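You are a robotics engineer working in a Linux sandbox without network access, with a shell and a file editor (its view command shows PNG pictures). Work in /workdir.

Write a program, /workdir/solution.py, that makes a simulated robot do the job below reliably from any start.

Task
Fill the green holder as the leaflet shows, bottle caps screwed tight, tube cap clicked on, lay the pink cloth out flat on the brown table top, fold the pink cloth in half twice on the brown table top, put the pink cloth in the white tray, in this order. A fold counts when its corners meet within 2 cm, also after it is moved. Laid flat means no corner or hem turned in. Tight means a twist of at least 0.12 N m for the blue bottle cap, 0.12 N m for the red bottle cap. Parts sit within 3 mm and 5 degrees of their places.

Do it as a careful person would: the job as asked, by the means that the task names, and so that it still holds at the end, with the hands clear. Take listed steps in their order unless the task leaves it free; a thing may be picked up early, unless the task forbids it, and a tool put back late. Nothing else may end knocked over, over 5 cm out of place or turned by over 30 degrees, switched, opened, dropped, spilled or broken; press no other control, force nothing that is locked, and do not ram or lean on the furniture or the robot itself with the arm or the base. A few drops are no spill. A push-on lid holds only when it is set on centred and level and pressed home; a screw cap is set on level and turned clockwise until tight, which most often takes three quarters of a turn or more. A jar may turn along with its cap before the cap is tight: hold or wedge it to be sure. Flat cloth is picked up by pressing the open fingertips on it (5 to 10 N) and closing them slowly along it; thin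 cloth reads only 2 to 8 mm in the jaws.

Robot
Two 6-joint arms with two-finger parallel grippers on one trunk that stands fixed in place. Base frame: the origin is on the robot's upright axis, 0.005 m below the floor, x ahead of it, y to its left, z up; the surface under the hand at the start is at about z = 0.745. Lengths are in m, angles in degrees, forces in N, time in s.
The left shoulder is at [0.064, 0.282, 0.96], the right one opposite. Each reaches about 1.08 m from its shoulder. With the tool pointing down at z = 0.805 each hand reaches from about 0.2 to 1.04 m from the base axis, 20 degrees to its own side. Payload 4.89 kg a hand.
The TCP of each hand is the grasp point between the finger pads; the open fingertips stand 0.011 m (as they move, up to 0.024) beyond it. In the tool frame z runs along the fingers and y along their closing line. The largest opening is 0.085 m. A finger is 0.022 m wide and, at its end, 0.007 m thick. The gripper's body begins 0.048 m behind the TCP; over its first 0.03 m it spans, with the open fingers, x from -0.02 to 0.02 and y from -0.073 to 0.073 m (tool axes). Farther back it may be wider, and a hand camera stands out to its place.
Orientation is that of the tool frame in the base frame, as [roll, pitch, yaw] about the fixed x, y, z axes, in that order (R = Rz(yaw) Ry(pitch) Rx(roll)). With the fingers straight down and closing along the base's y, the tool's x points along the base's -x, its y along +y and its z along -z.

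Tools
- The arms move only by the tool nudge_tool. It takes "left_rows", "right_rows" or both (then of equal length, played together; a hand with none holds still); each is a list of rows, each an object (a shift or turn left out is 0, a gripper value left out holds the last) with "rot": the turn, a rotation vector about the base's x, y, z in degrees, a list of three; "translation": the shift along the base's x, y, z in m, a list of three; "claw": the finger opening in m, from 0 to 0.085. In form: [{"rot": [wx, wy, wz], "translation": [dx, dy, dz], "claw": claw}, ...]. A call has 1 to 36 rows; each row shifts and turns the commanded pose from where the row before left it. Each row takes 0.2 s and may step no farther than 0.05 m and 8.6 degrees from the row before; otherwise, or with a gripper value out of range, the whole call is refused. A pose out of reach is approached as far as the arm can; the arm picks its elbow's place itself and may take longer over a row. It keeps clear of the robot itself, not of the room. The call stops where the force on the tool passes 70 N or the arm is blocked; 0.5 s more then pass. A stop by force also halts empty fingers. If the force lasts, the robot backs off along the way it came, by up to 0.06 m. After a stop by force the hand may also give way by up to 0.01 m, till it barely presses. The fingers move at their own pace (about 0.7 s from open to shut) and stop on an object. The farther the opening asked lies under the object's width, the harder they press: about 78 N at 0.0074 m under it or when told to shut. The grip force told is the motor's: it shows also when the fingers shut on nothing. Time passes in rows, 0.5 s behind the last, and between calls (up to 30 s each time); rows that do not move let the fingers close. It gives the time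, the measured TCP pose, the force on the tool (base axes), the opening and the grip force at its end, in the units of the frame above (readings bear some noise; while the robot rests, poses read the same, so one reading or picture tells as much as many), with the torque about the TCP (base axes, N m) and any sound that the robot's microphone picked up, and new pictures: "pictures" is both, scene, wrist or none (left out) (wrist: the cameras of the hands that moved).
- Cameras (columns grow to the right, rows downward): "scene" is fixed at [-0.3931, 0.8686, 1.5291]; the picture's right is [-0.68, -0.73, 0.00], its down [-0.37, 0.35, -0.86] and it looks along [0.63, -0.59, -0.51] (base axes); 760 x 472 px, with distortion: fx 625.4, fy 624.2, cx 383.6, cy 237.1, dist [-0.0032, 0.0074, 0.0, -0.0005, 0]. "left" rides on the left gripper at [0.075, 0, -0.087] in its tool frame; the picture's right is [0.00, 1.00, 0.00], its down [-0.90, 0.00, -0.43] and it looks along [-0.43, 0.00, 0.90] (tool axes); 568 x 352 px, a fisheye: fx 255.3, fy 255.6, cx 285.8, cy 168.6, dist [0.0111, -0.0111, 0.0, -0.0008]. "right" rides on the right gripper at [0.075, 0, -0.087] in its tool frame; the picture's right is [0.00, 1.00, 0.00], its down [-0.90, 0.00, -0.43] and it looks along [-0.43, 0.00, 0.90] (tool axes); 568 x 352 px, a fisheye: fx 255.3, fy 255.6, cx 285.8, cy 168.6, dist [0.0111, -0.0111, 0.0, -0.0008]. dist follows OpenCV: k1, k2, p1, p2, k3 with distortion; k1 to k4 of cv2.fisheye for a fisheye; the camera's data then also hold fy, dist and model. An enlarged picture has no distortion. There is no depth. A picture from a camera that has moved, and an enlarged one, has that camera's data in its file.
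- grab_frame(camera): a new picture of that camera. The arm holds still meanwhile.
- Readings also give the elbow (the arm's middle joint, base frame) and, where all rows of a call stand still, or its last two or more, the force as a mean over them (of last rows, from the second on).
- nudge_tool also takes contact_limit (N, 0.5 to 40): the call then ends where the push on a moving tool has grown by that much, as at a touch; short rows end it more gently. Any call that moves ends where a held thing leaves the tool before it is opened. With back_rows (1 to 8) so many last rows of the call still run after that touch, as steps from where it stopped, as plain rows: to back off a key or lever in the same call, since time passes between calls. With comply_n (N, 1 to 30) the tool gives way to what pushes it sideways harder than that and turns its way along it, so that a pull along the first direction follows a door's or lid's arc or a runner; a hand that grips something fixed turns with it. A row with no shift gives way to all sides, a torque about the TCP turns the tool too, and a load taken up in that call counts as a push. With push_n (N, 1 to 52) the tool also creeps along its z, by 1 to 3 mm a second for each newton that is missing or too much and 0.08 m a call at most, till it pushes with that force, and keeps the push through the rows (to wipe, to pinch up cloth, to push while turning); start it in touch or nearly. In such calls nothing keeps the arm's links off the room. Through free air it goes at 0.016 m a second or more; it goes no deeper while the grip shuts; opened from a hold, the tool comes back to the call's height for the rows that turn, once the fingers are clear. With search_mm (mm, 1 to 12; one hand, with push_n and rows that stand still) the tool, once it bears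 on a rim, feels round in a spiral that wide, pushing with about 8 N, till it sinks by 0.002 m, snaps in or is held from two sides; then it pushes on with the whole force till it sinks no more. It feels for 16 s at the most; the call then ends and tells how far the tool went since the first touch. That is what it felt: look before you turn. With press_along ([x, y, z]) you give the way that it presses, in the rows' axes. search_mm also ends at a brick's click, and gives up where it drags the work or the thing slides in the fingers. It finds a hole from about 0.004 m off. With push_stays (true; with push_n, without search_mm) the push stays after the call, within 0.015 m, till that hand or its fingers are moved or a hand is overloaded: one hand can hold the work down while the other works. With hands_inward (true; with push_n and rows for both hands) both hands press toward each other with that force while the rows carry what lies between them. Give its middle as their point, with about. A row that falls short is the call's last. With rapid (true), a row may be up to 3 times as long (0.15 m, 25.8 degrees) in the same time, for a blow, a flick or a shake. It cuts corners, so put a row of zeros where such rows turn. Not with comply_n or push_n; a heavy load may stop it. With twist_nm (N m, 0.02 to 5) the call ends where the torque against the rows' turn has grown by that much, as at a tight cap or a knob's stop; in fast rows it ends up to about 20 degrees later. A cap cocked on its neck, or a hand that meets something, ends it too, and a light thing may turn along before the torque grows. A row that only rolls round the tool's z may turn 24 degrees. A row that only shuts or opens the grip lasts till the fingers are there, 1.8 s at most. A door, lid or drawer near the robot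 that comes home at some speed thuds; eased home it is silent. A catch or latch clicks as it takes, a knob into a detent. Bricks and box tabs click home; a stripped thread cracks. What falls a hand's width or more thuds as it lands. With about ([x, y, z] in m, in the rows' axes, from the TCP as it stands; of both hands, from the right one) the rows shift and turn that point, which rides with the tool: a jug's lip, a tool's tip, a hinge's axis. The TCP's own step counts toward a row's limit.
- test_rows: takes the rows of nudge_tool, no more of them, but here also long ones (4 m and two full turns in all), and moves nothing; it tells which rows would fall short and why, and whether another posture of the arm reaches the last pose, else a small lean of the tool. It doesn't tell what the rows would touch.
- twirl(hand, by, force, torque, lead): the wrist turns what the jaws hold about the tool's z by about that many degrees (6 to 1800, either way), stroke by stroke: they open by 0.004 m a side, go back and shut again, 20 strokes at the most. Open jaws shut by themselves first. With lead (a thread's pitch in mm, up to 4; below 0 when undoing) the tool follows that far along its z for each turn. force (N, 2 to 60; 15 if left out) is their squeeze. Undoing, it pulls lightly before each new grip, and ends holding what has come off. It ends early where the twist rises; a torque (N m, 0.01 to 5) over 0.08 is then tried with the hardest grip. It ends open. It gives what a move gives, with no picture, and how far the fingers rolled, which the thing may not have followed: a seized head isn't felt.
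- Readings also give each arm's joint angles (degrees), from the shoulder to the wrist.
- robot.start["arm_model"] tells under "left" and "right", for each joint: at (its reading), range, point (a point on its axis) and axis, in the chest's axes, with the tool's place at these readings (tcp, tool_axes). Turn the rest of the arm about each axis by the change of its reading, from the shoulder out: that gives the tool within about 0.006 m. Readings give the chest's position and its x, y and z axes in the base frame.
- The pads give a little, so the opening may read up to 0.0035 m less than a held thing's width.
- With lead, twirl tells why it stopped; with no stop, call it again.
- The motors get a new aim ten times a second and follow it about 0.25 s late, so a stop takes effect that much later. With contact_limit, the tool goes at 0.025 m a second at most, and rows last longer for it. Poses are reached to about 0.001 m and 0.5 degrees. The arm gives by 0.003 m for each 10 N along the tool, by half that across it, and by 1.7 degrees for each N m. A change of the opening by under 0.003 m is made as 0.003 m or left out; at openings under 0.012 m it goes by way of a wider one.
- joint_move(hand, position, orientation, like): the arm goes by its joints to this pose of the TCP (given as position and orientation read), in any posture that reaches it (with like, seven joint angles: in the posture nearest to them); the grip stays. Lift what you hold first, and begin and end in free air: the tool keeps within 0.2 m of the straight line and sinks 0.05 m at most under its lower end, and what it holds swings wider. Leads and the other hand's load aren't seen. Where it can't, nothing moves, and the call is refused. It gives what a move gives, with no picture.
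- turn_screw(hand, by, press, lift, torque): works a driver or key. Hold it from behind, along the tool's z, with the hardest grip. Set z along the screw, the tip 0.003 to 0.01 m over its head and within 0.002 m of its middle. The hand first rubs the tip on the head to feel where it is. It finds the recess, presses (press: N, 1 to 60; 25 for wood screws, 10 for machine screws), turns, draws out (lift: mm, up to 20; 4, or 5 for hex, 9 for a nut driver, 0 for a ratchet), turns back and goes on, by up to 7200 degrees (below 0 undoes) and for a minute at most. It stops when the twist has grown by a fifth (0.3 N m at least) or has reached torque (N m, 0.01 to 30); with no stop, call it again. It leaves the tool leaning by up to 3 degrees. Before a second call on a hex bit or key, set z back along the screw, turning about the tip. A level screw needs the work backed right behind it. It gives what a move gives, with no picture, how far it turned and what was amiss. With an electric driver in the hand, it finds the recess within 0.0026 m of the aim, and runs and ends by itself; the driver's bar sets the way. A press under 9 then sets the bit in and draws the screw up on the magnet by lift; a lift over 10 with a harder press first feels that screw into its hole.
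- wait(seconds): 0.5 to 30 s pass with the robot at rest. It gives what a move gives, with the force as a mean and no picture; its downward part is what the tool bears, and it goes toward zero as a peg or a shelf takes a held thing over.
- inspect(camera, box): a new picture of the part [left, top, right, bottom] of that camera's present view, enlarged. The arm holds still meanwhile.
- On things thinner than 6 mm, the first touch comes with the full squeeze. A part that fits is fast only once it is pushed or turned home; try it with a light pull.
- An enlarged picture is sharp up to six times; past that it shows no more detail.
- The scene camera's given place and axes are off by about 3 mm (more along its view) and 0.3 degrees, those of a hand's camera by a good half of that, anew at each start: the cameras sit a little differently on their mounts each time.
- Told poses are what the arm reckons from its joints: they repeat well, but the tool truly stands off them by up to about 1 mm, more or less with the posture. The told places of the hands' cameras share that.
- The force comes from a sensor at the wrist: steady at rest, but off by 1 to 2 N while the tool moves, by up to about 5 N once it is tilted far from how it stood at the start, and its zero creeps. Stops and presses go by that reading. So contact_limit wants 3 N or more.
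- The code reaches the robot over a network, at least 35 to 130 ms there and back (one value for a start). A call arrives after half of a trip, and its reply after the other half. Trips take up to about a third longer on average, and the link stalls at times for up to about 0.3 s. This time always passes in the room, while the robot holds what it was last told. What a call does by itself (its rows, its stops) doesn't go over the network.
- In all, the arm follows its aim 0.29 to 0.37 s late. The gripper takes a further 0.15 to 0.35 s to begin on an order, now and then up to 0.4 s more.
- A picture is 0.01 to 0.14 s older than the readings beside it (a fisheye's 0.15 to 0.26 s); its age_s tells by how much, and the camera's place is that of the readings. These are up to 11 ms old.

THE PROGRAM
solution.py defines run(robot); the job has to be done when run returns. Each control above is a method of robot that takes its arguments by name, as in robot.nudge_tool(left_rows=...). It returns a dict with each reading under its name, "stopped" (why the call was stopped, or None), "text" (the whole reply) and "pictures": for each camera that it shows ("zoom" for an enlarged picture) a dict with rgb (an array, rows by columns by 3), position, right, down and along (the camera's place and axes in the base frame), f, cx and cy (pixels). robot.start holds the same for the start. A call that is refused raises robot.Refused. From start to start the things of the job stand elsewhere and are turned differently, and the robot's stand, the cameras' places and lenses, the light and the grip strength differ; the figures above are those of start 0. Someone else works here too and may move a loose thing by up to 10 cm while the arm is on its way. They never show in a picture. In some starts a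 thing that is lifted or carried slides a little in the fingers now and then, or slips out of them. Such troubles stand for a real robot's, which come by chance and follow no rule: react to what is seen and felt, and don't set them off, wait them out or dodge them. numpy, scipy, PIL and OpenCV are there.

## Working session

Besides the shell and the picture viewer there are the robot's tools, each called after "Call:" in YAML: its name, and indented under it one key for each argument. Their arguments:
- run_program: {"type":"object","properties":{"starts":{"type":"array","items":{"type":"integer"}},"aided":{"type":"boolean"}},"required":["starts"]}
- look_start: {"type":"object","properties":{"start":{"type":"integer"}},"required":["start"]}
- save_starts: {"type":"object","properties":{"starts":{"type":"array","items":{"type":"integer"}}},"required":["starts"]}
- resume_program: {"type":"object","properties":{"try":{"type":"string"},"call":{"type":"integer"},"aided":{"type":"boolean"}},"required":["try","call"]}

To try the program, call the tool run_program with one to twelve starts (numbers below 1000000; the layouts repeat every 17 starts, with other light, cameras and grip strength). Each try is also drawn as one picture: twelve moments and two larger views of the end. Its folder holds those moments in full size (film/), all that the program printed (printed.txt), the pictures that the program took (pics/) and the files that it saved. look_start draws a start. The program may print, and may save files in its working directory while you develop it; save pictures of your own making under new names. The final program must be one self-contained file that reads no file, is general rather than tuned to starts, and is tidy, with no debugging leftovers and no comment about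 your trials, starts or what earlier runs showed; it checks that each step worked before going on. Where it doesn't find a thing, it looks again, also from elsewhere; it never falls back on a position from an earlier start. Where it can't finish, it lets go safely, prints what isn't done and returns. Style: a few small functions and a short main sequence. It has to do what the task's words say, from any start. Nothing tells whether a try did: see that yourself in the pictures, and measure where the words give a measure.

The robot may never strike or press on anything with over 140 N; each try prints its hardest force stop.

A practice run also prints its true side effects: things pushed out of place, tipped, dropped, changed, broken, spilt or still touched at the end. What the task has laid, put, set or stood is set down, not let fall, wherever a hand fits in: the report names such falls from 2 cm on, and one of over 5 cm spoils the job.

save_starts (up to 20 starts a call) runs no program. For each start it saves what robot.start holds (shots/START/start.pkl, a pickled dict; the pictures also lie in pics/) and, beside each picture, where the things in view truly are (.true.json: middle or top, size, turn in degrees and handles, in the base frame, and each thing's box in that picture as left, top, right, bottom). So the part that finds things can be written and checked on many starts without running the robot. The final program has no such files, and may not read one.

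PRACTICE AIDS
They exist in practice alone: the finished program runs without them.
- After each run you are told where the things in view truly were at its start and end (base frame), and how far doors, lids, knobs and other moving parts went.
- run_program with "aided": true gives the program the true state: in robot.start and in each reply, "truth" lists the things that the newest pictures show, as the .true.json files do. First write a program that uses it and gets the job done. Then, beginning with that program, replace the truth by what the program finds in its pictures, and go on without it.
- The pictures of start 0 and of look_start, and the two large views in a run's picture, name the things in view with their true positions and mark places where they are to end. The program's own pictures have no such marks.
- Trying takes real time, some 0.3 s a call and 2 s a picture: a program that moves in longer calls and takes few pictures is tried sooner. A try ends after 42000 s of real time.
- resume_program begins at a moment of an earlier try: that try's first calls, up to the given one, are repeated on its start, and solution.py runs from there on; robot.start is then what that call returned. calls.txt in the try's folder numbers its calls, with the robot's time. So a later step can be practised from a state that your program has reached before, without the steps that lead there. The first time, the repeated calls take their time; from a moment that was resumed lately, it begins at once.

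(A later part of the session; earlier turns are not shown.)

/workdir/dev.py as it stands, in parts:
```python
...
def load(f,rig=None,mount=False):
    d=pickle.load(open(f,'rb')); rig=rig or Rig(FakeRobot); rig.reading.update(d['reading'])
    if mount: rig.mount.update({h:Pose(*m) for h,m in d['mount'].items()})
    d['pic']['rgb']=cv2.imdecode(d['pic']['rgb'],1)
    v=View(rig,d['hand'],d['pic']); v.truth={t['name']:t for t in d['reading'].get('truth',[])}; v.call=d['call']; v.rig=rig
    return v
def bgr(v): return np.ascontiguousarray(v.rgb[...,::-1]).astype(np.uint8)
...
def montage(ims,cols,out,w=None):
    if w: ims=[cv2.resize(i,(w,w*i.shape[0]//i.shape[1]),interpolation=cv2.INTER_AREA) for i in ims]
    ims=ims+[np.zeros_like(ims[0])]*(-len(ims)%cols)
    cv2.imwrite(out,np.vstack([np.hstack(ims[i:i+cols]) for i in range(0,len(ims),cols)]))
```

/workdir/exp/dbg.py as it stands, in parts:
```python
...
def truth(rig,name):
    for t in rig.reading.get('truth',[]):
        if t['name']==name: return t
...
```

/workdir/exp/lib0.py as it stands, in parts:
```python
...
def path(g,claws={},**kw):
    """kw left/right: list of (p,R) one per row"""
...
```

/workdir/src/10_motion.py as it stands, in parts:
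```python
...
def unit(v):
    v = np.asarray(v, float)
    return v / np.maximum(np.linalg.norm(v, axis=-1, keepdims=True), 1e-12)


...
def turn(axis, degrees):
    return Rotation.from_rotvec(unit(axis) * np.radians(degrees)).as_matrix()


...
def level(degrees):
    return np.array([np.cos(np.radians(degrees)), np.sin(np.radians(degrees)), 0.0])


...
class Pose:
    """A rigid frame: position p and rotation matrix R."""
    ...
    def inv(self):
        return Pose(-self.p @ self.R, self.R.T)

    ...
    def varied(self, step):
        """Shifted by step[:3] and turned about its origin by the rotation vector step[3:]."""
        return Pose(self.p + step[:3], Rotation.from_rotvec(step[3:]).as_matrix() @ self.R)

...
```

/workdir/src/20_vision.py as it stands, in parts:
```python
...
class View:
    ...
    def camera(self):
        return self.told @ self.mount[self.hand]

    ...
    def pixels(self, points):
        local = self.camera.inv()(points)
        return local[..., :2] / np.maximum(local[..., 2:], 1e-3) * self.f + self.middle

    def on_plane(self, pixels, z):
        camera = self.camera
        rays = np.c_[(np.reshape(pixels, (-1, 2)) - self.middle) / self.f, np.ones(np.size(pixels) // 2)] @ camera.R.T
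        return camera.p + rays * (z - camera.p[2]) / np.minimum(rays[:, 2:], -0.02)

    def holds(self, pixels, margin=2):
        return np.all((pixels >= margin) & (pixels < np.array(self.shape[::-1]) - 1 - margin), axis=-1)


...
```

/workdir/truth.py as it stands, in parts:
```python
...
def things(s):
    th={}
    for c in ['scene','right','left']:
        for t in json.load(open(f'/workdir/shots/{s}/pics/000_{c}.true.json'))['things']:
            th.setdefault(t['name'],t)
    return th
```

```bash
cd /workdir && cat src/60_cloth.py exp/dbg.py dev.py exp/e4.py mont.py truth.py
```

```text
# ---------------------------------------------------------------- the cloth's outline

SIDE = 0.28


@dataclass
class Corner:
    """A pointed place of the outline, with the straight stretches that leave it."""
    p: np.ndarray
    inward: np.ndarray
    angle: float
    blunt: float
    runs: tuple

    @property
    def flaw(self):
        return abs(self.angle - 90) / 12 + self.blunt / 0.002 + sum(0.025 / (len(run) * 0.001) for run in self.runs) / 2


class Outline:
    """The cloth's edge as seen from above: anticlockwise points a millimetre apart."""

    def __init__(self, points):
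        if np.sum(np.cross(points, np.roll(points, -1, axis=0))[:, 2]) < 0:
            points = points[::-1]
        loop = ndimage.gaussian_filter1d(points, 1.0, axis=0, mode="wrap")
        loop = np.r_[loop, loop[:1]]
        run = np.r_[0, np.cumsum(norm(np.diff(loop, axis=0)))]
        self.points = np.stack([np.interp(np.arange(0, run[-1], 0.001), run, axis) for axis in loop.T], axis=1)
        moments = cv2.moments(np.float32(self.points[:, :2] * 1000))
        self.area = moments["m00"] * 1e-6
        self.centre = np.r_[np.array([moments["m10"], moments["m01"]]) / moments["m00"] / 1000, points[0, 2]]
        self.corners = self.find_corners()

    def find_corners(self):
        ahead, behind = (unit(np.roll(self.points, n, axis=0) - self.points) for n in (-14, 14))
        bend = 180 - np.degrees(np.arctan2(np.cross(ahead, behind)[:, 2], np.sum(ahead * behind, axis=1))) % 360
        peaks = np.flatnonzero((bend > 40) & (bend == ndimage.maximum_filter1d(bend, 21, mode="wrap")))
        return sorted((self.corner_at(index) for index in peaks), key=lambda corner: corner.flaw)

    def corner_at(self, index):
        legs = [self.points[(index + way * np.arange(320)) % len(self.points)] for way in (1, -1)]
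        ways = [unit(leg[18:26].mean(axis=0) - leg[4:12].mean(axis=0)) for leg in legs]
        feet = [leg[4:26].mean(axis=0) for leg in legs]
        along = np.linalg.lstsq(np.c_[ways[0], -ways[1]], feet[1] - feet[0], rcond=None)[0]
        blunt = norm(self.points - feet[0] - along[0] * ways[0]).min()
        point = feet[0] + along[0] * ways[0] if blunt < 0.004 else self.points[index]
        angle = np.degrees(np.arccos(np.clip(ways[0] @ ways[1], -1, 1)))
        return Corner(point, unit(ways[0] + ways[1]), angle, blunt, tuple(straight_part(leg) for leg in legs))


def straight_part(leg):
    """The start of a stretch of outline, up to its first kink or clear bend."""
    index = np.arange(16, len(leg) - 10)
    before, after = unit(leg[index] - leg[index - 10]), unit(leg[index + 10] - leg[index])
    overall = unit(leg[index] - leg[0])
    ends = (np.sum(before * after, axis=1) < np.cos(np.radians(24))) | (np.sum(overall * after, axis=1) < np.cos(np.radians(32)))
    return leg[:index[ends.argmax()] + 5] if ends.any() else leg


def cloth_in(view, z):
    pink = cv2.morphologyEx(view.mask("pink").astype(np.uint8), cv2.MORPH_OPEN, np.ones((3, 3), np.uint8))
    found = outlines(pink, 400)
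    return Outline(view.on_plane(found[0], z + 0.002)) if found else None

# ---------------------------------------------------------------- dev helpers
import pickle, time, sys
np.set_printoptions(precision=4,suppress=True,linewidth=200)
_log=open('log.txt','w'); _t0=time.time(); _n=[0]
def log(*a):
    print(f'[{_n[0]}]',*a,file=_log,flush=True)
_call=Rig.call
def _logged(self,control,**kw):
    r=_call(self,control,**kw); _n[0]+=1
    extra=[l for l in r['text'].split('\n') if not l.startswith(('left_','right_','chest','time','left joints','right joints','truth')) and 'has an f, cx' not in l]
    if control not in('inspect','grab_frame'):
        hs=[h for h in HANDS if h+'_rows' in kw or kw.get('hand')==h] or HANDS
        o={k:v for k,v in kw.items() if not k.endswith('_rows')}
        log('   ',f"t={r['time']} w={time.time()-_t0:.0f}",control[:5],o or '',*[f"{h[0]}:{r[h+'_position']} {r[h+'_orientation']} F{r[h+'_wrist_force']} T{r[h+'_wrist_torque']} w{r[h+'_gripper_width']} g{r[h+'_grip_force']}" for h in hs],[e[:150] for e in extra] or '')
    return r
Rig.call=_logged
def truth(rig,name):
    for t in rig.reading.get('truth',[]):
        if t['name']==name: return t
def cloth_truth(rig,T=None,tag=''):
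    t=truth(rig,'pink cloth')
    if t: log('CLOTH',tag,(np.round(T.inv()(t['own_corners']),3).tolist() if T else t['own_corners']),t['lies_open'],t['top_z'])
    return t
def true_table(rig):
    for cam in ('right','left','scene',None):
        t=truth(rig,'white tray')
        if t: break
        rig.call('grab_frame',camera=cam)
    R=turn(Z,t['yaw']+90)
    return Pose(np.r_[t['centre'][:2],t['foot_top_z'][0]]+R@[0.15,0.33,0],R)
MOUNT0=Pose([0.075,0,-0.087],np.c_[[0,1,0],unit([-0.9026,0,-0.4305]),unit([-0.4305,0,0.9026])])
def looking(cam_pos,along,right):
    a=unit(along); r=np.array(right,float); r=unit(r-a*(r@a))
    return Pose(cam_pos,np.c_[r,np.cross(a,r),a])@MOUNT0.inv()
def zoom(rig,h,box=(150,40,420,250),name=None):
    z=rig.call('inspect',camera=h,box=list(box))['pictures']['zoom']
    if name: cv2.imwrite(name+'.png',z['rgb'][...,::-1])
    return z
_views=[]
_vinit=View.__init__
def _vsave(self,rig,hand,pic):
    _vinit(self,rig,hand,pic)
    d=dict(hand=hand,pic={k:(np.array(v) if k=='rgb' else v) for k,v in pic.items()},reading={k:v for k,v in rig.reading.items() if k not in('pictures','arm_model')},call=_n[0]+0,mount={h:(m.p,m.R) for h,m in rig.mount.items()})
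    self.id=len(_views); _views.append(0)
    d['pic']['rgb']=cv2.imencode('.png',d['pic']['rgb'])[1]
    pickle.dump(d,open(f'view{self.id:03d}.pkl','wb'))
View.__init__=_vsave
import glob,pickle,sys
for _f in sorted(glob.glob('/workdir/src/*.py')): exec(compile(open(_f).read(),_f,'exec'))
np.set_printoptions(precision=4,suppress=True,linewidth=200)
_start=pickle.load(open('/workdir/shots/0/start.pkl','rb'))
class FakeRobot: start=_start
def load(f,rig=None,mount=False):
    d=pickle.load(open(f,'rb')); rig=rig or Rig(FakeRobot); rig.reading.update(d['reading'])
    if mount: rig.mount.update({h:Pose(*m) for h,m in d['mount'].items()})
    d['pic']['rgb']=cv2.imdecode(d['pic']['rgb'],1)
    v=View(rig,d['hand'],d['pic']); v.truth={t['name']:t for t in d['reading'].get('truth',[])}; v.call=d['call']; v.rig=rig
    return v
def bgr(v): return np.ascontiguousarray(v.rgb[...,::-1]).astype(np.uint8)
PAL=np.array([[60,90,120],[255,255,255],[200,160,255],[0,255,255],[0,128,255],[0,0,255],[200,0,150],[255,0,0],[160,160,0],[0,200,0],[0,0,0]],np.uint8)
def montage(ims,cols,out,w=None):
    if w: ims=[cv2.resize(i,(w,w*i.shape[0]//i.shape[1]),interpolation=cv2.INTER_AREA) for i in ims]
    ims=ims+[np.zeros_like(ims[0])]*(-len(ims)%cols)
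    cv2.imwrite(out,np.vstack([np.hstack(ims[i:i+cols]) for i in range(0,len(ims),cols)]))
def run(robot):
    rig=Rig(robot)
    th={t['name']:t for t in robot.start['truth']}
    T=true_table(rig); z0=T.p[2]
    sc=robot.start['pictures']['scene']
    names=[n for n,t in th.items() if 'size' in t and 'centre' in t and 'tray' not in n and 'leaf' not in n]
    for n in names:
        d=np.array(th[n]['centre'])-sc['position']; u=d@sc['right']/(d@sc['along'])*sc['f']+sc['cx']; v=d@sc['down']/(d@sc['along'])*sc['f']+sc['cy']
        z=rig.call('inspect',camera='scene',box=[int(u-60),int(v-38),int(u+60),int(v+38)])['pictures']['zoom']
        pickle.dump((th[n],z),open('scene_'+n.replace(' ','_')+'.pkl','wb'))
    rig.move('right',hand_down([0.5,-0.45,1.05],180))
    H=T([-0.053,0.31,0.03])
    rig.move('left',viewpoint(rig.arm['left'],T([-0.2,0.3,0]),0.45)); picture(rig,'left',ring(T([-0.15,0.3,0]),0.35))
    for side,h,off in ((180,0.24,[0,0,0]),(90,0.22,[0,0.05,0]),(270,0.22,[0,-0.05,0]),(180,0.2,[-0.12,0,0])):
        p=viewpoint(rig.arm['left'],H+off,h,side); p=p if off[0]==0 else hand_down(H+[-0.06,0,0.13],180)
        rig.move('left',p); picture(rig,'left',np.array([H+[0,0.15,0],H-[0,0.15,0],H+[0.04,0,0],H-[0.04,0,0]]))
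    for n in names:
        c=np.array(th[n]['centre'])
        rig.move('left',hand_down(at_height(c,z0+0.15)+[0.075,0,0],180)); picture(rig,'left',ring(c,0.04 if 'brush' not in n else 0.07))
        rig.move('left',hand_down(at_height(c,z0+0.13)+[-0.03,0,0],180)); picture(rig,'left',np.r_[ring(at_height(c,z0),0.03 if 'brush' not in n else 0.07),ring(at_height(c,2*c[2]-z0),0.02)])
import sys,glob
from PIL import Image, ImageDraw
# mont.py out cols width files...
out,cols,w=sys.argv[1],int(sys.argv[2]),int(sys.argv[3]); fs=sys.argv[4:]
ims=[Image.open(f).convert('RGB') for f in fs]
ims=[i.resize((w,round(i.height*w/i.width)),Image.LANCZOS) for i in ims]
rows=[ims[i:i+cols] for i in range(0,len(ims),cols)]
H=sum(max(i.height for i in r) for r in rows)
im=Image.new('RGB',(cols*w,H));y=0;k=0
for r in rows:
    for j,i in enumerate(r):
        im.paste(i,(j*w,y)); ImageDraw.Draw(im).text((j*w+3,y+3),fs[k].split('/')[-1],fill=(255,255,0));k+=1
    y+=max(i.height for i in r)
im.save(out)
import json
def things(s):
    th={}
    for c in ['scene','right','left']:
        for t in json.load(open(f'/workdir/shots/{s}/pics/000_{c}.true.json'))['things']:
            th.setdefault(t['name'],t)
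    return th
```

```bash
cd /workdir && python3 - <<'E'
from dev import *
vs=[load(f'runs/009_start16/view{i:03d}.pkl') for i in range(23)]
montage([bgr(v) for v in vs[:6]],3,'v/a.png')
for n,t in vs[0].truth.items(): print({k:v for k,v in t.items() if k!='box'})
for v in vs[:5]: print(v.f,v.camera.p,v.shape)
E
```

```text
{'name': 'cleaner dropper bottle', 'centre': [0.761, 0.275, 0.79], 'size': [0.038, 0.024, 0.081], 'yaw': -137.0, 'tilt': 0, 'foot_top_z': [0.749, 0.83]}
{'name': 'anti-static dropper bottle', 'centre': [0.808, 0.044, 0.79], 'size': [0.03, 0.022, 0.081], 'yaw': -107.0, 'tilt': 0, 'foot_top_z': [0.749, 0.83]}
{'name': 'yellow dusting brush', 'centre': [0.712, 0.451, 0.756], 'size': [0.014, 0.016, 0.115], 'yaw': 66.0, 'tilt': 90, 'foot_top_z': [0.749, 0.763]}
{'name': 'purple swab tube', 'centre': [0.656, 0.341, 0.785], 'size': [0.022, 0.022, 0.072], 'yaw': 130.0, 'tilt': 0, 'foot_top_z': [0.749, 0.821]}
{'name': 'orange dust blower', 'centre': [0.789, 0.5, 0.795], 'size': [0.038, 0.038, 0.092], 'yaw': -82.0, 'tilt': 0, 'foot_top_z': [0.749, 0.841]}
{'name': 'teal polishing block', 'centre': [0.72, 0.061, 0.775], 'size': [0.028, 0.04, 0.052], 'yaw': -55.0, 'tilt': 0, 'foot_top_z': [0.749, 0.801]}
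{'name': 'blue bottle cap', 'centre': [0.621, 0.415, 0.761], 'size': [0.023, 0.023, 0.023], 'yaw': 4.0, 'tilt': 0, 'foot_top_z': [0.749, 0.772]}
{'name': 'red bottle cap', 'centre': [0.658, 0.096, 0.761], 'size': [0.023, 0.023, 0.023], 'yaw': -96.0, 'tilt': 0, 'foot_top_z': [0.749, 0.772]}
{'name': 'white tube cap', 'centre': [0.721, 0.144, 0.757], 'size': [0.023, 0.023, 0.016], 'yaw': 35.0, 'tilt': 0, 'foot_top_z': [0.749, 0.765]}
{'name': 'pink cloth', 'centre': [0.875, -0.044, 0.767], 'corners': [[0.801, -0.133, 0.762], [0.945, -0.146, 0.75], [0.937, 0.019, 0.75], [0.862, 0.037, 0.757]], 'top_z': 0.795, 'own_corners': [[0.882, 0.018, 0.75], [0.942, -0.072, 0.751], [0.945, -0.146, 0.75], [0.815, -0.04, 0.75]], 'lies_open': 0.29}
{'name': 'brown table top', 'top': [0.915, -0.018, 0.75], 'size': [1.18, 0.68], 'yaw': -88.0}
{'name': 'tray', 'top': [0.778, -0.353, 0.753], 'size': [0.214, 0.214], 'yaw': -88.0}
{'name': 'white tray', 'centre': [0.778, -0.353, 0.759], 'size': [0.22, 0.22, 0.02], 'yaw': -88.0, 'tilt': 0, 'foot_top_z': [0.749, 0.769]}
{'name': 'wiping kit leaflet', 'centre': [1.116, 0.18, 0.882], 'size': [0.42, 0.193, 0.265], 'yaw': -83.0, 'tilt': 0, 'foot_top_z': [0.749, 1.015]}
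296.7 [0.706  0.2743 1.1971] (568, 568)
415.5 [0.8347 0.2934 1.0188] (568, 568)
455.1 [0.8531 0.3412 0.9982] (568, 568)
451.8 [0.8542 0.2421 0.9987] (568, 568)
475.8 [0.7171 0.2906 0.9953] (568, 568)
```

View /workdir/v/a.png

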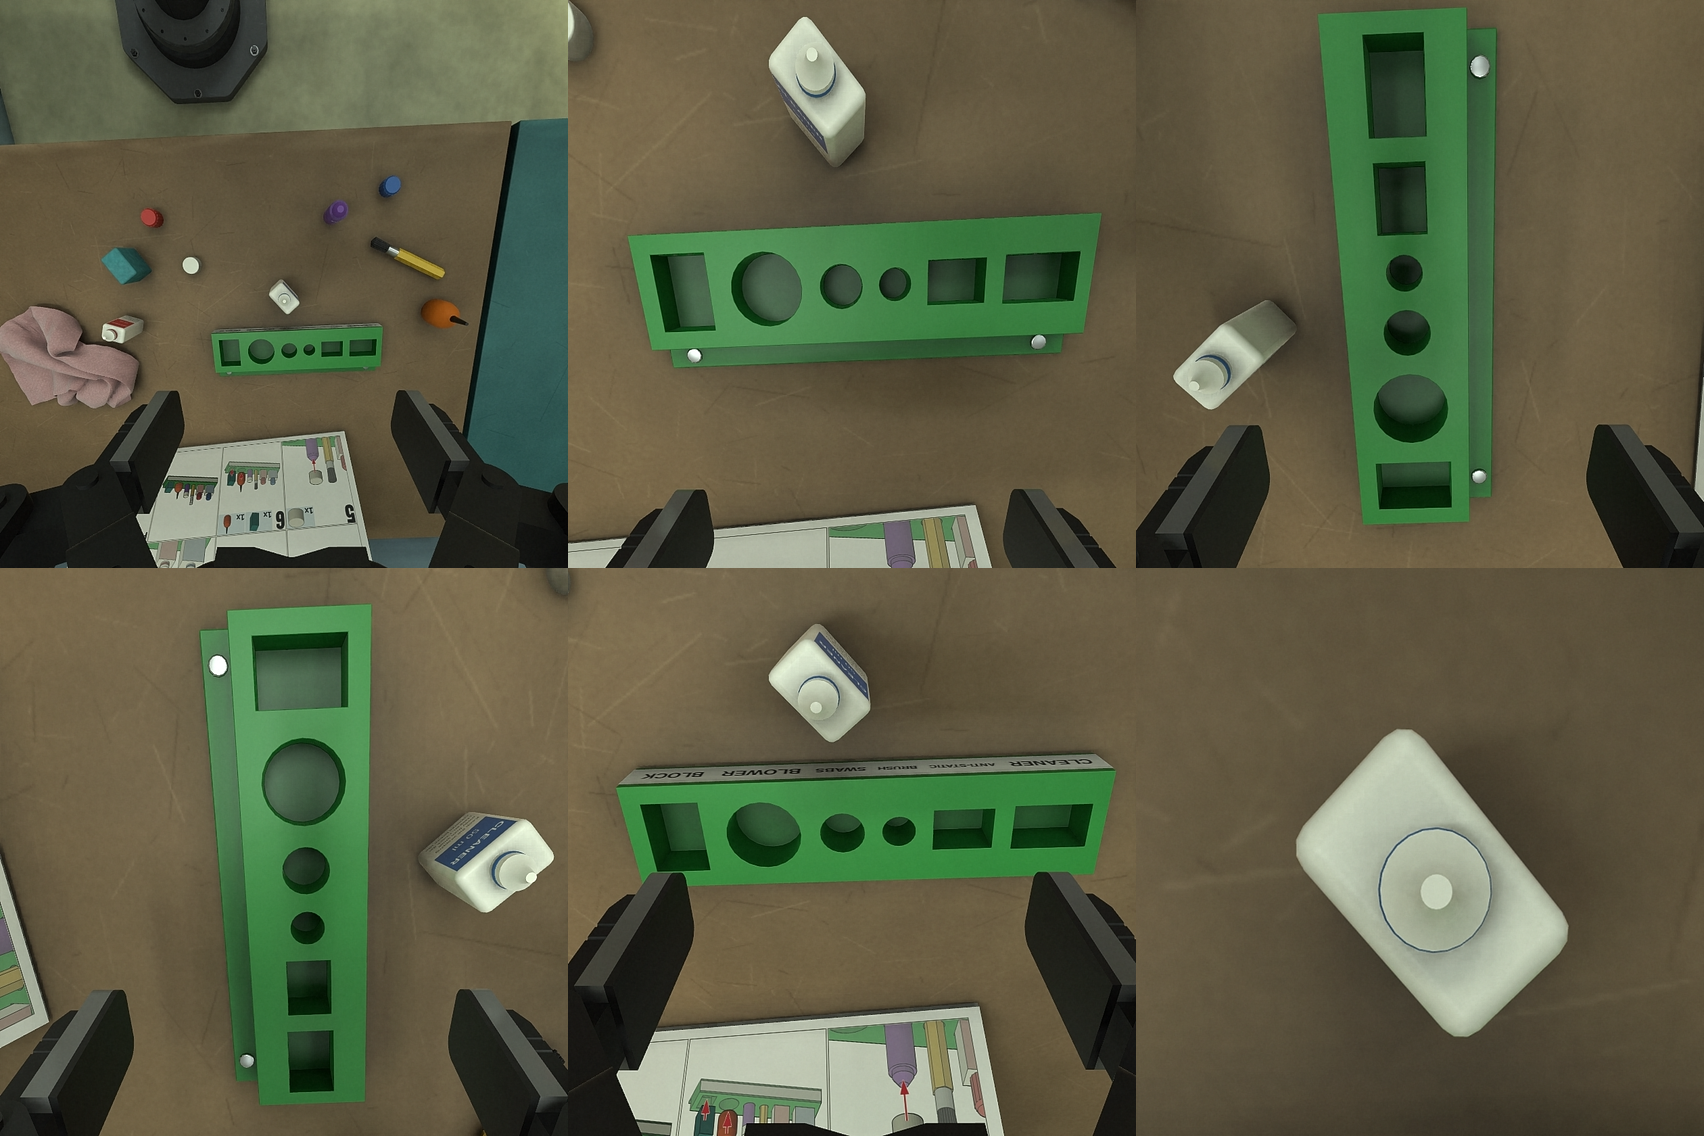

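```bash
cd /workdir && python3 - <<'E'
from dev import *
vs=[load(f'runs/009_start16/view{i:03d}.pkl') for i in range(23)]
montage([bgr(v) for v in vs[5:23]],6,'v/a.png',320)
E
```

```text
(no output)
```

View /workdir/v/a.png

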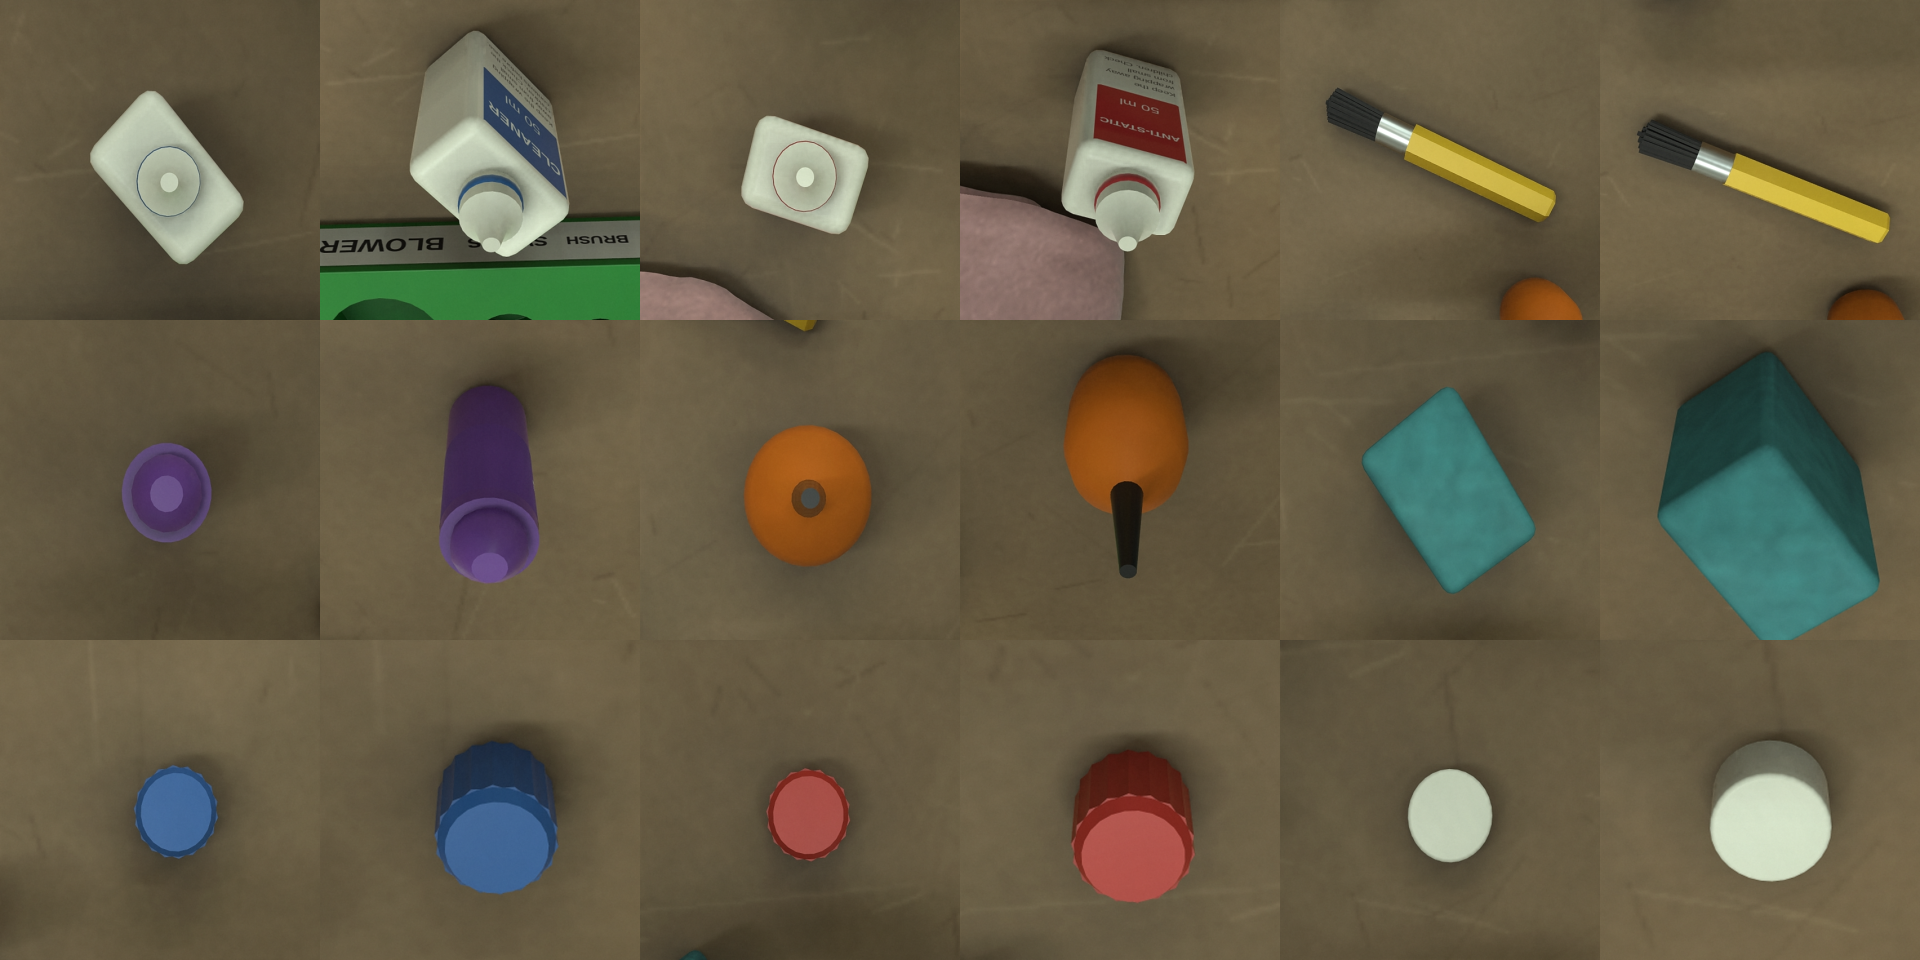

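```bash
cd /workdir && cat > meas_holder.py <<'E'
from dev import *
vs=[load(f'runs/009_start16/view{i:03d}.pkl') for i in range(1,5)]
def field(v):
    r=cv2.GaussianBlur(v.rgb,(0,0),0.7); return np.maximum(r[...,1]-np.maximum(r[...,0],r[...,2]),0)
F=[field(v) for v in vs]
# params: pose x,y,z,yaw ; L,W ; pockets y, xoff, hx, hy
P0=np.array([0.853,0.292,0.78,2.0, 0.26,0.062]+[0.096,0,0.013,0.02, 0.048,0,0.012,0.016, 0.014,0,0.009,0.009, -0.015,0,0.012,0.012, -0.056,0,0.02,0.02, -0.103,0,0.021,0.015]+[0]*6)
def model(P):
    pts=[];nr=[]
    def rect(cx,cy,hx,hy,s,n):
        for t in np.linspace(-.8,.8,n):
            for sg in(1,-1):
                pts.append([cx+sg*hx,cy+t*hy,0]);nr.append([s*sg,0,0]);pts.append([cx+t*hx,cy+sg*hy,0]);nr.append([0,s*sg,0])
    rect(0,0,P[5]/2,P[4]/2,1,20)
    for k in range(6):
        y,x,hx,hy=P[6+4*k:10+4*k]
        if k in(0,1,5): rect(x,y,hx,hy,-1,7)
        else:
            for a in range(0,360,12):
                d=level(a);pts.append([x+hx*d[0],y+hy*d[1],0]);nr.append(-d)
    T=Pose(P[:3],turn(Z,P[3])); return T(pts),np.array(nr)@T.R.T
def setm(P):
    for v in vs: v.mount['left']=Pose().varied(P[-6:])
P=P0.copy()
for reach in (14,10,6,4,3,3):
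    setm(P); p,n=model(P); obs=[]
    for v,f in zip(vs,F):
        px=v.pixels(p); nn=unit(v.pixels(p+1e-4*n)-px); tt=unit(v.pixels(p+1e-4*np.cross(Z,n))-px); nn=unit(nn-tt*np.sum(nn*tt,1,keepdims=True))
        t=np.arange(-reach,reach+.01,.25); g=(px[:,None]+nn[:,None]*t[:,None]).astype(np.float32)
        pr=cv2.remap(f,g[...,0],g[...,1],cv2.INTER_LINEAR); d=-ndimage.gaussian_filter1d(pr,3,axis=1,order=1)*4
        d*=pr>0.45*np.percentile(pr.max(1),50)
        k=d.argmax(1); ok=(d.max(1)>4)&v.holds(px,5)&(k>0)&(k<len(t)-1)
        obs.append((ok,px+nn*t[k][:,None],nn))
    def res(P):
        setm(P);p,n=model(P)
        return np.concatenate([np.sum((v.pixels(p)-o)*nn,1)[ok] for v,(ok,o,nn) in zip(vs,obs)]+[P[-6:-3]/0.002*.5,P[-3:]/0.003*.5])
    s=least_squares(res,P,loss='soft_l1',f_scale=.3,x_scale=np.r_[1e-3,1e-3,1e-3,.1,[1e-3]*32]);P=s.x
    print(reach,np.median(abs(s.fun)),len(s.fun))
print(P[:6]);print(P[6:30].reshape(6,4)*1000);print(P[-6:-3]*1000,np.degrees(P[-3:]))
C=np.linalg.inv(s.jac.T@s.jac)*.2**2;sd=np.sqrt(np.diag(C));print(sd[:6]*1000,sd[-6:]*1000)
ims=[]
setm(P);p,n=model(P)
for v in vs:
    im=cv2.resize(bgr(v),None,fx=1.5,fy=1.5)
    for q in v.pixels(p): cv2.circle(im,tuple(int(a) for a in (q+.5)*1.5),1,(0,0,255),-1)
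    ims.append(im)
montage(ims[:2],2,'v/a.png')
E
python3 meas_holder.py; python3 - <<'E'
import sys; sys.path.insert(0,'/workdir')
from truth import things
import collections
S=collections.defaultdict(set)
for s in list(range(17))+[34,1000,5003,77777]:
    for n,t in things(s).items():
        if 'size' in t: S[n].add(tuple(t['size']))
for n in S: print(n,S[n])
E
```

```text
14 0.2780000453878255 281
10 0.30742941667682255 386
6 0.3340754115593564 486
4 0.31022052431190583 388
3 0.23982005574221432 360
3 0.18877614522657152 286
[20.2219  2.9493  0.7764  1.76   -3.3372  0.    ]
[[ -26020.8202  -15435.6616   44469.0373   -7774.4445]
 [      1.8494     517.3456    -582.8169      14.8623]
 [-114803.6065   66253.9115    2016.1569  -54115.1601]
 [  -2070.2782  -19451.1168      11.9097      11.9188]
 [  -2113.2313  -19451.0913      19.9278      20.068 ]
 [  -2161.3996  -19352.68       119.2144      15.2329]]
[ 0.0684  4.1588 -6.2523] [ 0.6927 -0.2903  0.1863]
cleaner dropper bottle {(0.038, 0.024, 0.081)}
anti-static dropper bottle {(0.03, 0.022, 0.081)}
yellow dusting brush {(0.014, 0.016, 0.115)}
purple swab tube {(0.022, 0.022, 0.072)}
orange dust blower {(0.038, 0.038, 0.092)}
teal polishing block {(0.028, 0.04, 0.052)}
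blue bottle cap {(0.023, 0.023, 0.023)}
red bottle cap {(0.023, 0.023, 0.023)}
white tube cap {(0.023, 0.023, 0.016)}
brown table top {(1.18, 0.68)}
tray {(0.214, 0.214)}
white tray {(0.22, 0.22, 0.02)}
wiping kit leaflet {(0.42, 0.193, 0.265)}Traceback (most recent call last):
  File "/workdir/meas_holder.py", line 40, in <module>
    C=np.linalg.inv(s.jac.T@s.jac)*.2**2;sd=np.sqrt(np.diag(C));print(sd[:6]*1000,sd[-6:]*1000)
      ~~~~~~~~~~~~~^^^^^^^^^^^^^^^
    ainv = _umath_linalg.inv(a, signature=signature)
    raise LinAlgError("Singular matrix")
numpy.linalg.LinAlgError: Singular matrix
```

View /workdir/v/a.png

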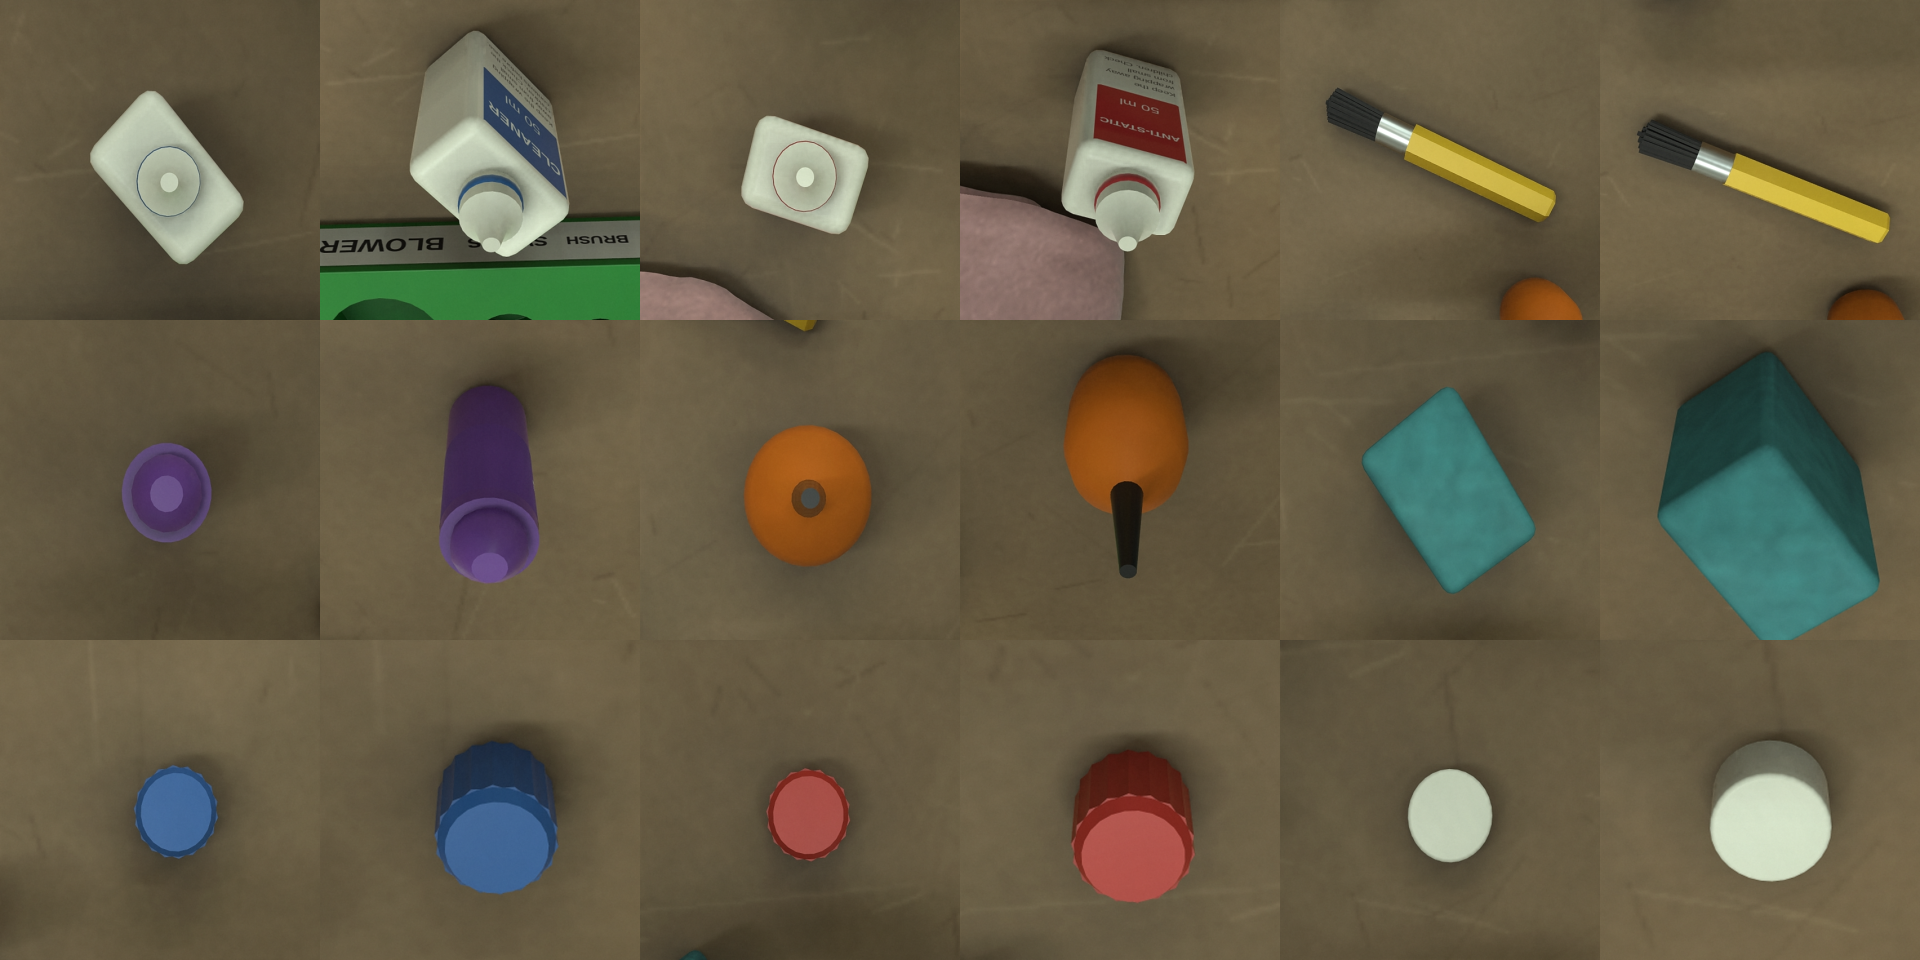

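```bash
cd /workdir && python3 - <<'E'
from dev import *
vs=[load(f'runs/009_start16/view{i:03d}.pkl') for i in range(1,5)]
# top-face corners (front-left, front-right, back-right, back-left)
px=[np.array([[1101,213],[629,236],[652,349],[1084,332]])-[568,0],
    np.array([[1319,14],[1363,524],[1469,521],[1466,8]])-[1136,0],
    np.array([[365,1102],[371,604],[228,610],[260,1105]])-[0,568],
    np.array([[1115,769],[617,785],[641,886],[1096,872]])-[568,568]]
for z in (.775,.78,.785,.79):
    print(z); 
    for v,p in zip(vs,px): print(v.on_plane(p,z)[:,:2].ravel())
v=vs[0]
print(v.on_plane(np.array([[1040,277],[956,282],[895,284],[841,286],[767,289],[683,292]])-[568,0],.783))
E
```

```text
0.775
[0.8086 0.4196 0.8188 0.1698 0.8796 0.1716 0.8697 0.4228]
[0.8094 0.4198 0.8185 0.1681 0.8801 0.1705 0.8705 0.422 ]
[0.8056 0.4192 0.8168 0.1671 0.878  0.1696 0.8672 0.4214]
[0.8062 0.4201 0.8148 0.1701 0.8771 0.1701 0.8675 0.4242]
0.78
[0.8092 0.417  0.8191 0.1723 0.8787 0.1741 0.869  0.4201]
[0.8104 0.4181 0.8193 0.172  0.8795 0.1743 0.8701 0.4202]
[0.8067 0.4153 0.8176 0.1688 0.8774 0.1712 0.8669 0.4174]
[0.8041 0.4172 0.8126 0.1728 0.8735 0.1728 0.8641 0.4211]
0.785
[0.8097 0.4144 0.8195 0.1749 0.8777 0.1766 0.8683 0.4175]
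[0.8113 0.4163 0.8201 0.1759 0.8789 0.1782 0.8697 0.4184]
[0.8077 0.4113 0.8185 0.1704 0.8769 0.1728 0.8666 0.4134]
[0.8021 0.4142 0.8104 0.1756 0.8699 0.1756 0.8607 0.4181]
0.79
[0.8102 0.4119 0.8198 0.1774 0.8768 0.1791 0.8676 0.4148]
[0.8123 0.4146 0.8208 0.1798 0.8783 0.182  0.8693 0.4166]
[0.8088 0.4074 0.8193 0.1721 0.8764 0.1745 0.8663 0.4094]
[0.8001 0.4113 0.8082 0.1783 0.8662 0.1783 0.8572 0.4151]
[[0.8398 0.3897 0.783 ]
 [0.8422 0.3455 0.783 ]
 [0.8432 0.3129 0.783 ]
 [0.8442 0.2839 0.783 ]
 [0.8456 0.2439 0.783 ]
 [0.8471 0.198  0.783 ]]
```

```bash
cd /workdir && sed -i 's/^P0=.*/P0=np.array([0.8435,0.2955,0.779,2.3, 0.247,0.060]+[0.096,0,0.013,0.020, 0.051,0,0.012,0.016, 0.0178,0,0.0088,0.0088, -0.0117,0,0.012,0.012, -0.0523,0,0.02,0.02, -0.099,0,0.021,0.015]+[0]*6)/; s/P\[-3:\]\/0.003\*.5\])/P[-3:]\/0.003*.5,(P-P0)[:30]*30])/' meas_holder.py && python3 meas_holder.py
```

```text
14 0.2935290681871469 1038
10 0.2744288097142165 1047
6 0.26377581478422973 1047
4 0.26197031579001845 1047
3 0.2592065064346382 1045
3 0.25847139706244776 1045
[0.8431 0.2948 0.7794 2.1167 0.2578 0.0634]
[[ 100.3871    0.1408   13.0419   20.3515]
 [  53.3185    0.0597   12.0359   16.161 ]
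 [  18.4491    0.0197    8.8386    8.9167]
 [ -12.2121    0.0085   11.9078   11.9233]
 [ -55.2093   -0.158    19.9474   20.0672]
 [-103.3762   -0.1757   21.065    15.2066]]
[-0.7193  3.1187 -9.5916] [ 0.1763 -0.105   0.1819]
[ 0.0149  0.0201  0.1674 19.2038  0.078   0.0307] [0.0744 0.1115 0.1929 0.3301 0.29   0.276 ]
```

View /workdir/v/a.png

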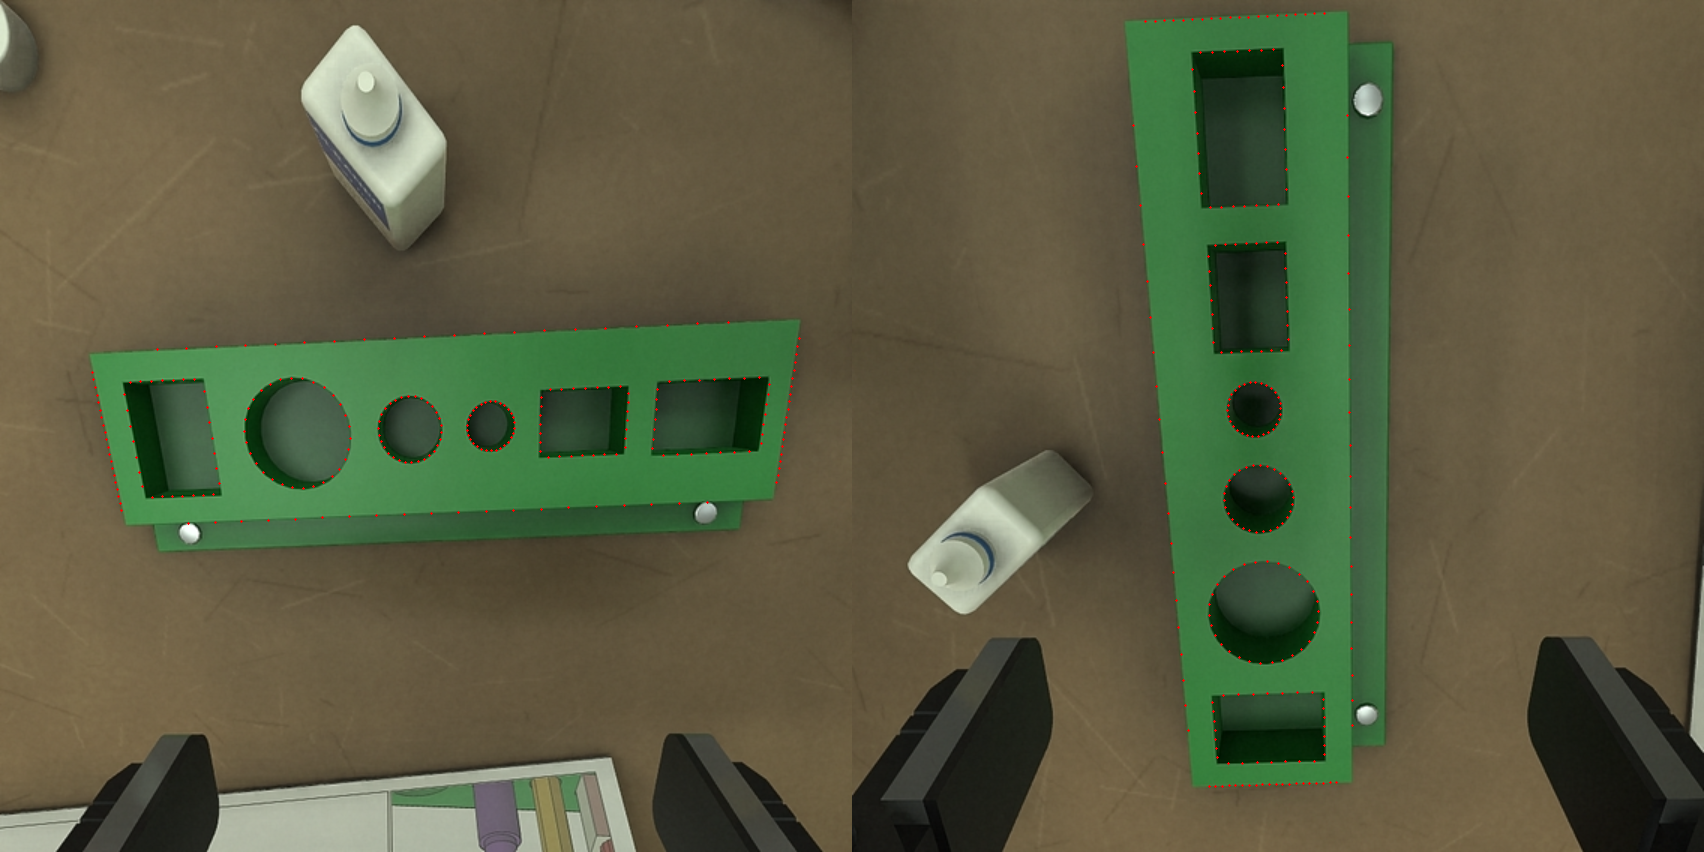

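```bash
cd /workdir && cat >> meas_holder.py <<'E'
# free per-view poses
setm(P); cams=[v.camera for v in vs]
def proj(c,v,p,fs,asp):
    l=c.inv()(p); return l[:,:2]/l[:,2:]*v.f*(1+fs)*np.array([1,1+asp])+v.middle
for useF in (0,1,2):
    def res2(Q):
        PP=P.copy(); PP[5:30]=Q[:25]; p,n=model(PP)
        return np.concatenate([np.sum((proj(c.varied(Q[27+6*i:33+6*i]),v,p,Q[25]*(useF>0),Q[26]*(useF>1))-o)*nn,1)[ok] for i,(c,v,(ok,o,nn)) in enumerate(zip(cams,vs,obs))]+[Q[25:]*3])
    s=least_squares(res2,np.r_[P[5:30],np.zeros(26)],loss='soft_l1',f_scale=.2,x_scale=1e-3);Q=s.x
    print('F',useF,np.median(abs(s.fun)),Q[0],Q[25:27]);print(Q[1:25].reshape(6,4)*1000);print(Q[27:].reshape(4,6)*np.r_[1000,1000,1000,57.3,57.3,57.3])
import json
d=pickle.load(open('runs/009_start16/view001.pkl','rb'));print({k:v for k,v in d['pic'].items() if k!='rgb'})
E
python3 meas_holder.py | tail -38
```

```text
 [ -55.2093   -0.158    19.9474   20.0672]
 [-103.3762   -0.1757   21.065    15.2066]]
[-0.7193  3.1187 -9.5916] [ 0.1763 -0.105   0.1819]
[ 0.0149  0.0201  0.1674 19.2038  0.078   0.0307] [0.0744 0.1115 0.1929 0.3301 0.29   0.276 ]
F 0 0.11734056867252445 0.06339631407941869 [-0. -0.]
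[[ 100.3249    0.0086   13.0464   20.3525]
 [  53.2411   -0.0024   12.0416   16.1895]
 [  18.3881    0.0052    8.8461    8.9211]
 [ -12.3065    0.0263   11.9137   11.9661]
 [ -55.3132   -0.0948   19.9363   20.1111]
 [-103.4207   -0.0879   21.068    15.1613]]
[[ 0.4204 -0.4557  0.9404  0.1017  0.1111  0.0082]
 [-0.3355  0.7843 -0.6915 -0.1983 -0.0506  0.1296]
 [ 0.4916 -1.6711 -0.7853  0.3561  0.1528 -0.1249]
 [ 1.0578 -0.9647  0.6626  0.0581  0.264   0.2844]]
F 1 0.11923791702542669 0.06339831180862499 [-0.002  0.   ]
[[ 100.3258    0.0088   13.0468   20.352 ]
 [  53.2429   -0.0023   12.0422   16.1893]
 [  18.3902    0.0046    8.8465    8.9211]
 [ -12.3044    0.026    11.9144   11.9662]
 [ -55.3115   -0.0967   19.9353   20.1112]
 [-103.4202   -0.0889   21.0681   15.1618]]
[[ 0.731  -0.4581  0.5051  0.1012  0.1444  0.0087]
 [-0.353   0.5312 -1.0686 -0.1671 -0.0551  0.1289]
 [ 0.4703 -1.4129 -1.1642  0.3234  0.1473 -0.1247]
 [ 1.3588 -0.9617  0.2422  0.0579  0.2849  0.2838]]
F 2 0.1099057225956777 0.06313188717860096 [-0.2018 -0.0216]
[[ 100.3429    0.0216   12.9716   20.343 ]
 [  53.279     0.       11.975    16.1854]
 [  18.4329   -0.0021    8.7979    8.9211]
 [ -12.2653    0.0098   11.8429   11.9675]
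 [ -55.2828   -0.0953   19.8473   20.1174]
 [-103.4082   -0.1045   20.9602   15.1729]]
[[ 34.5587  -1.4615 -44.5384   0.2177   4.4401   0.0556]
 [ -0.6181 -25.6053 -44.1507   3.4499  -0.0845   0.1206]
 [  0.0113  23.9084 -44.8171  -3.1956   0.0788  -0.1074]
 [ 37.5089  -1.1272 -38.9657   0.0885   4.8081   0.2795]]
{'position': array([0.8347, 0.2934, 1.0188]), 'right': array([ 0.0021,  0.9999, -0.0136]), 'down': array([0.9336, 0.0029, 0.3583]), 'along': array([ 0.3583, -0.0134, -0.9335]), 'f': 415.5, 'cx': 284.6, 'cy': 426.6, 'age_s': 0.217}
```

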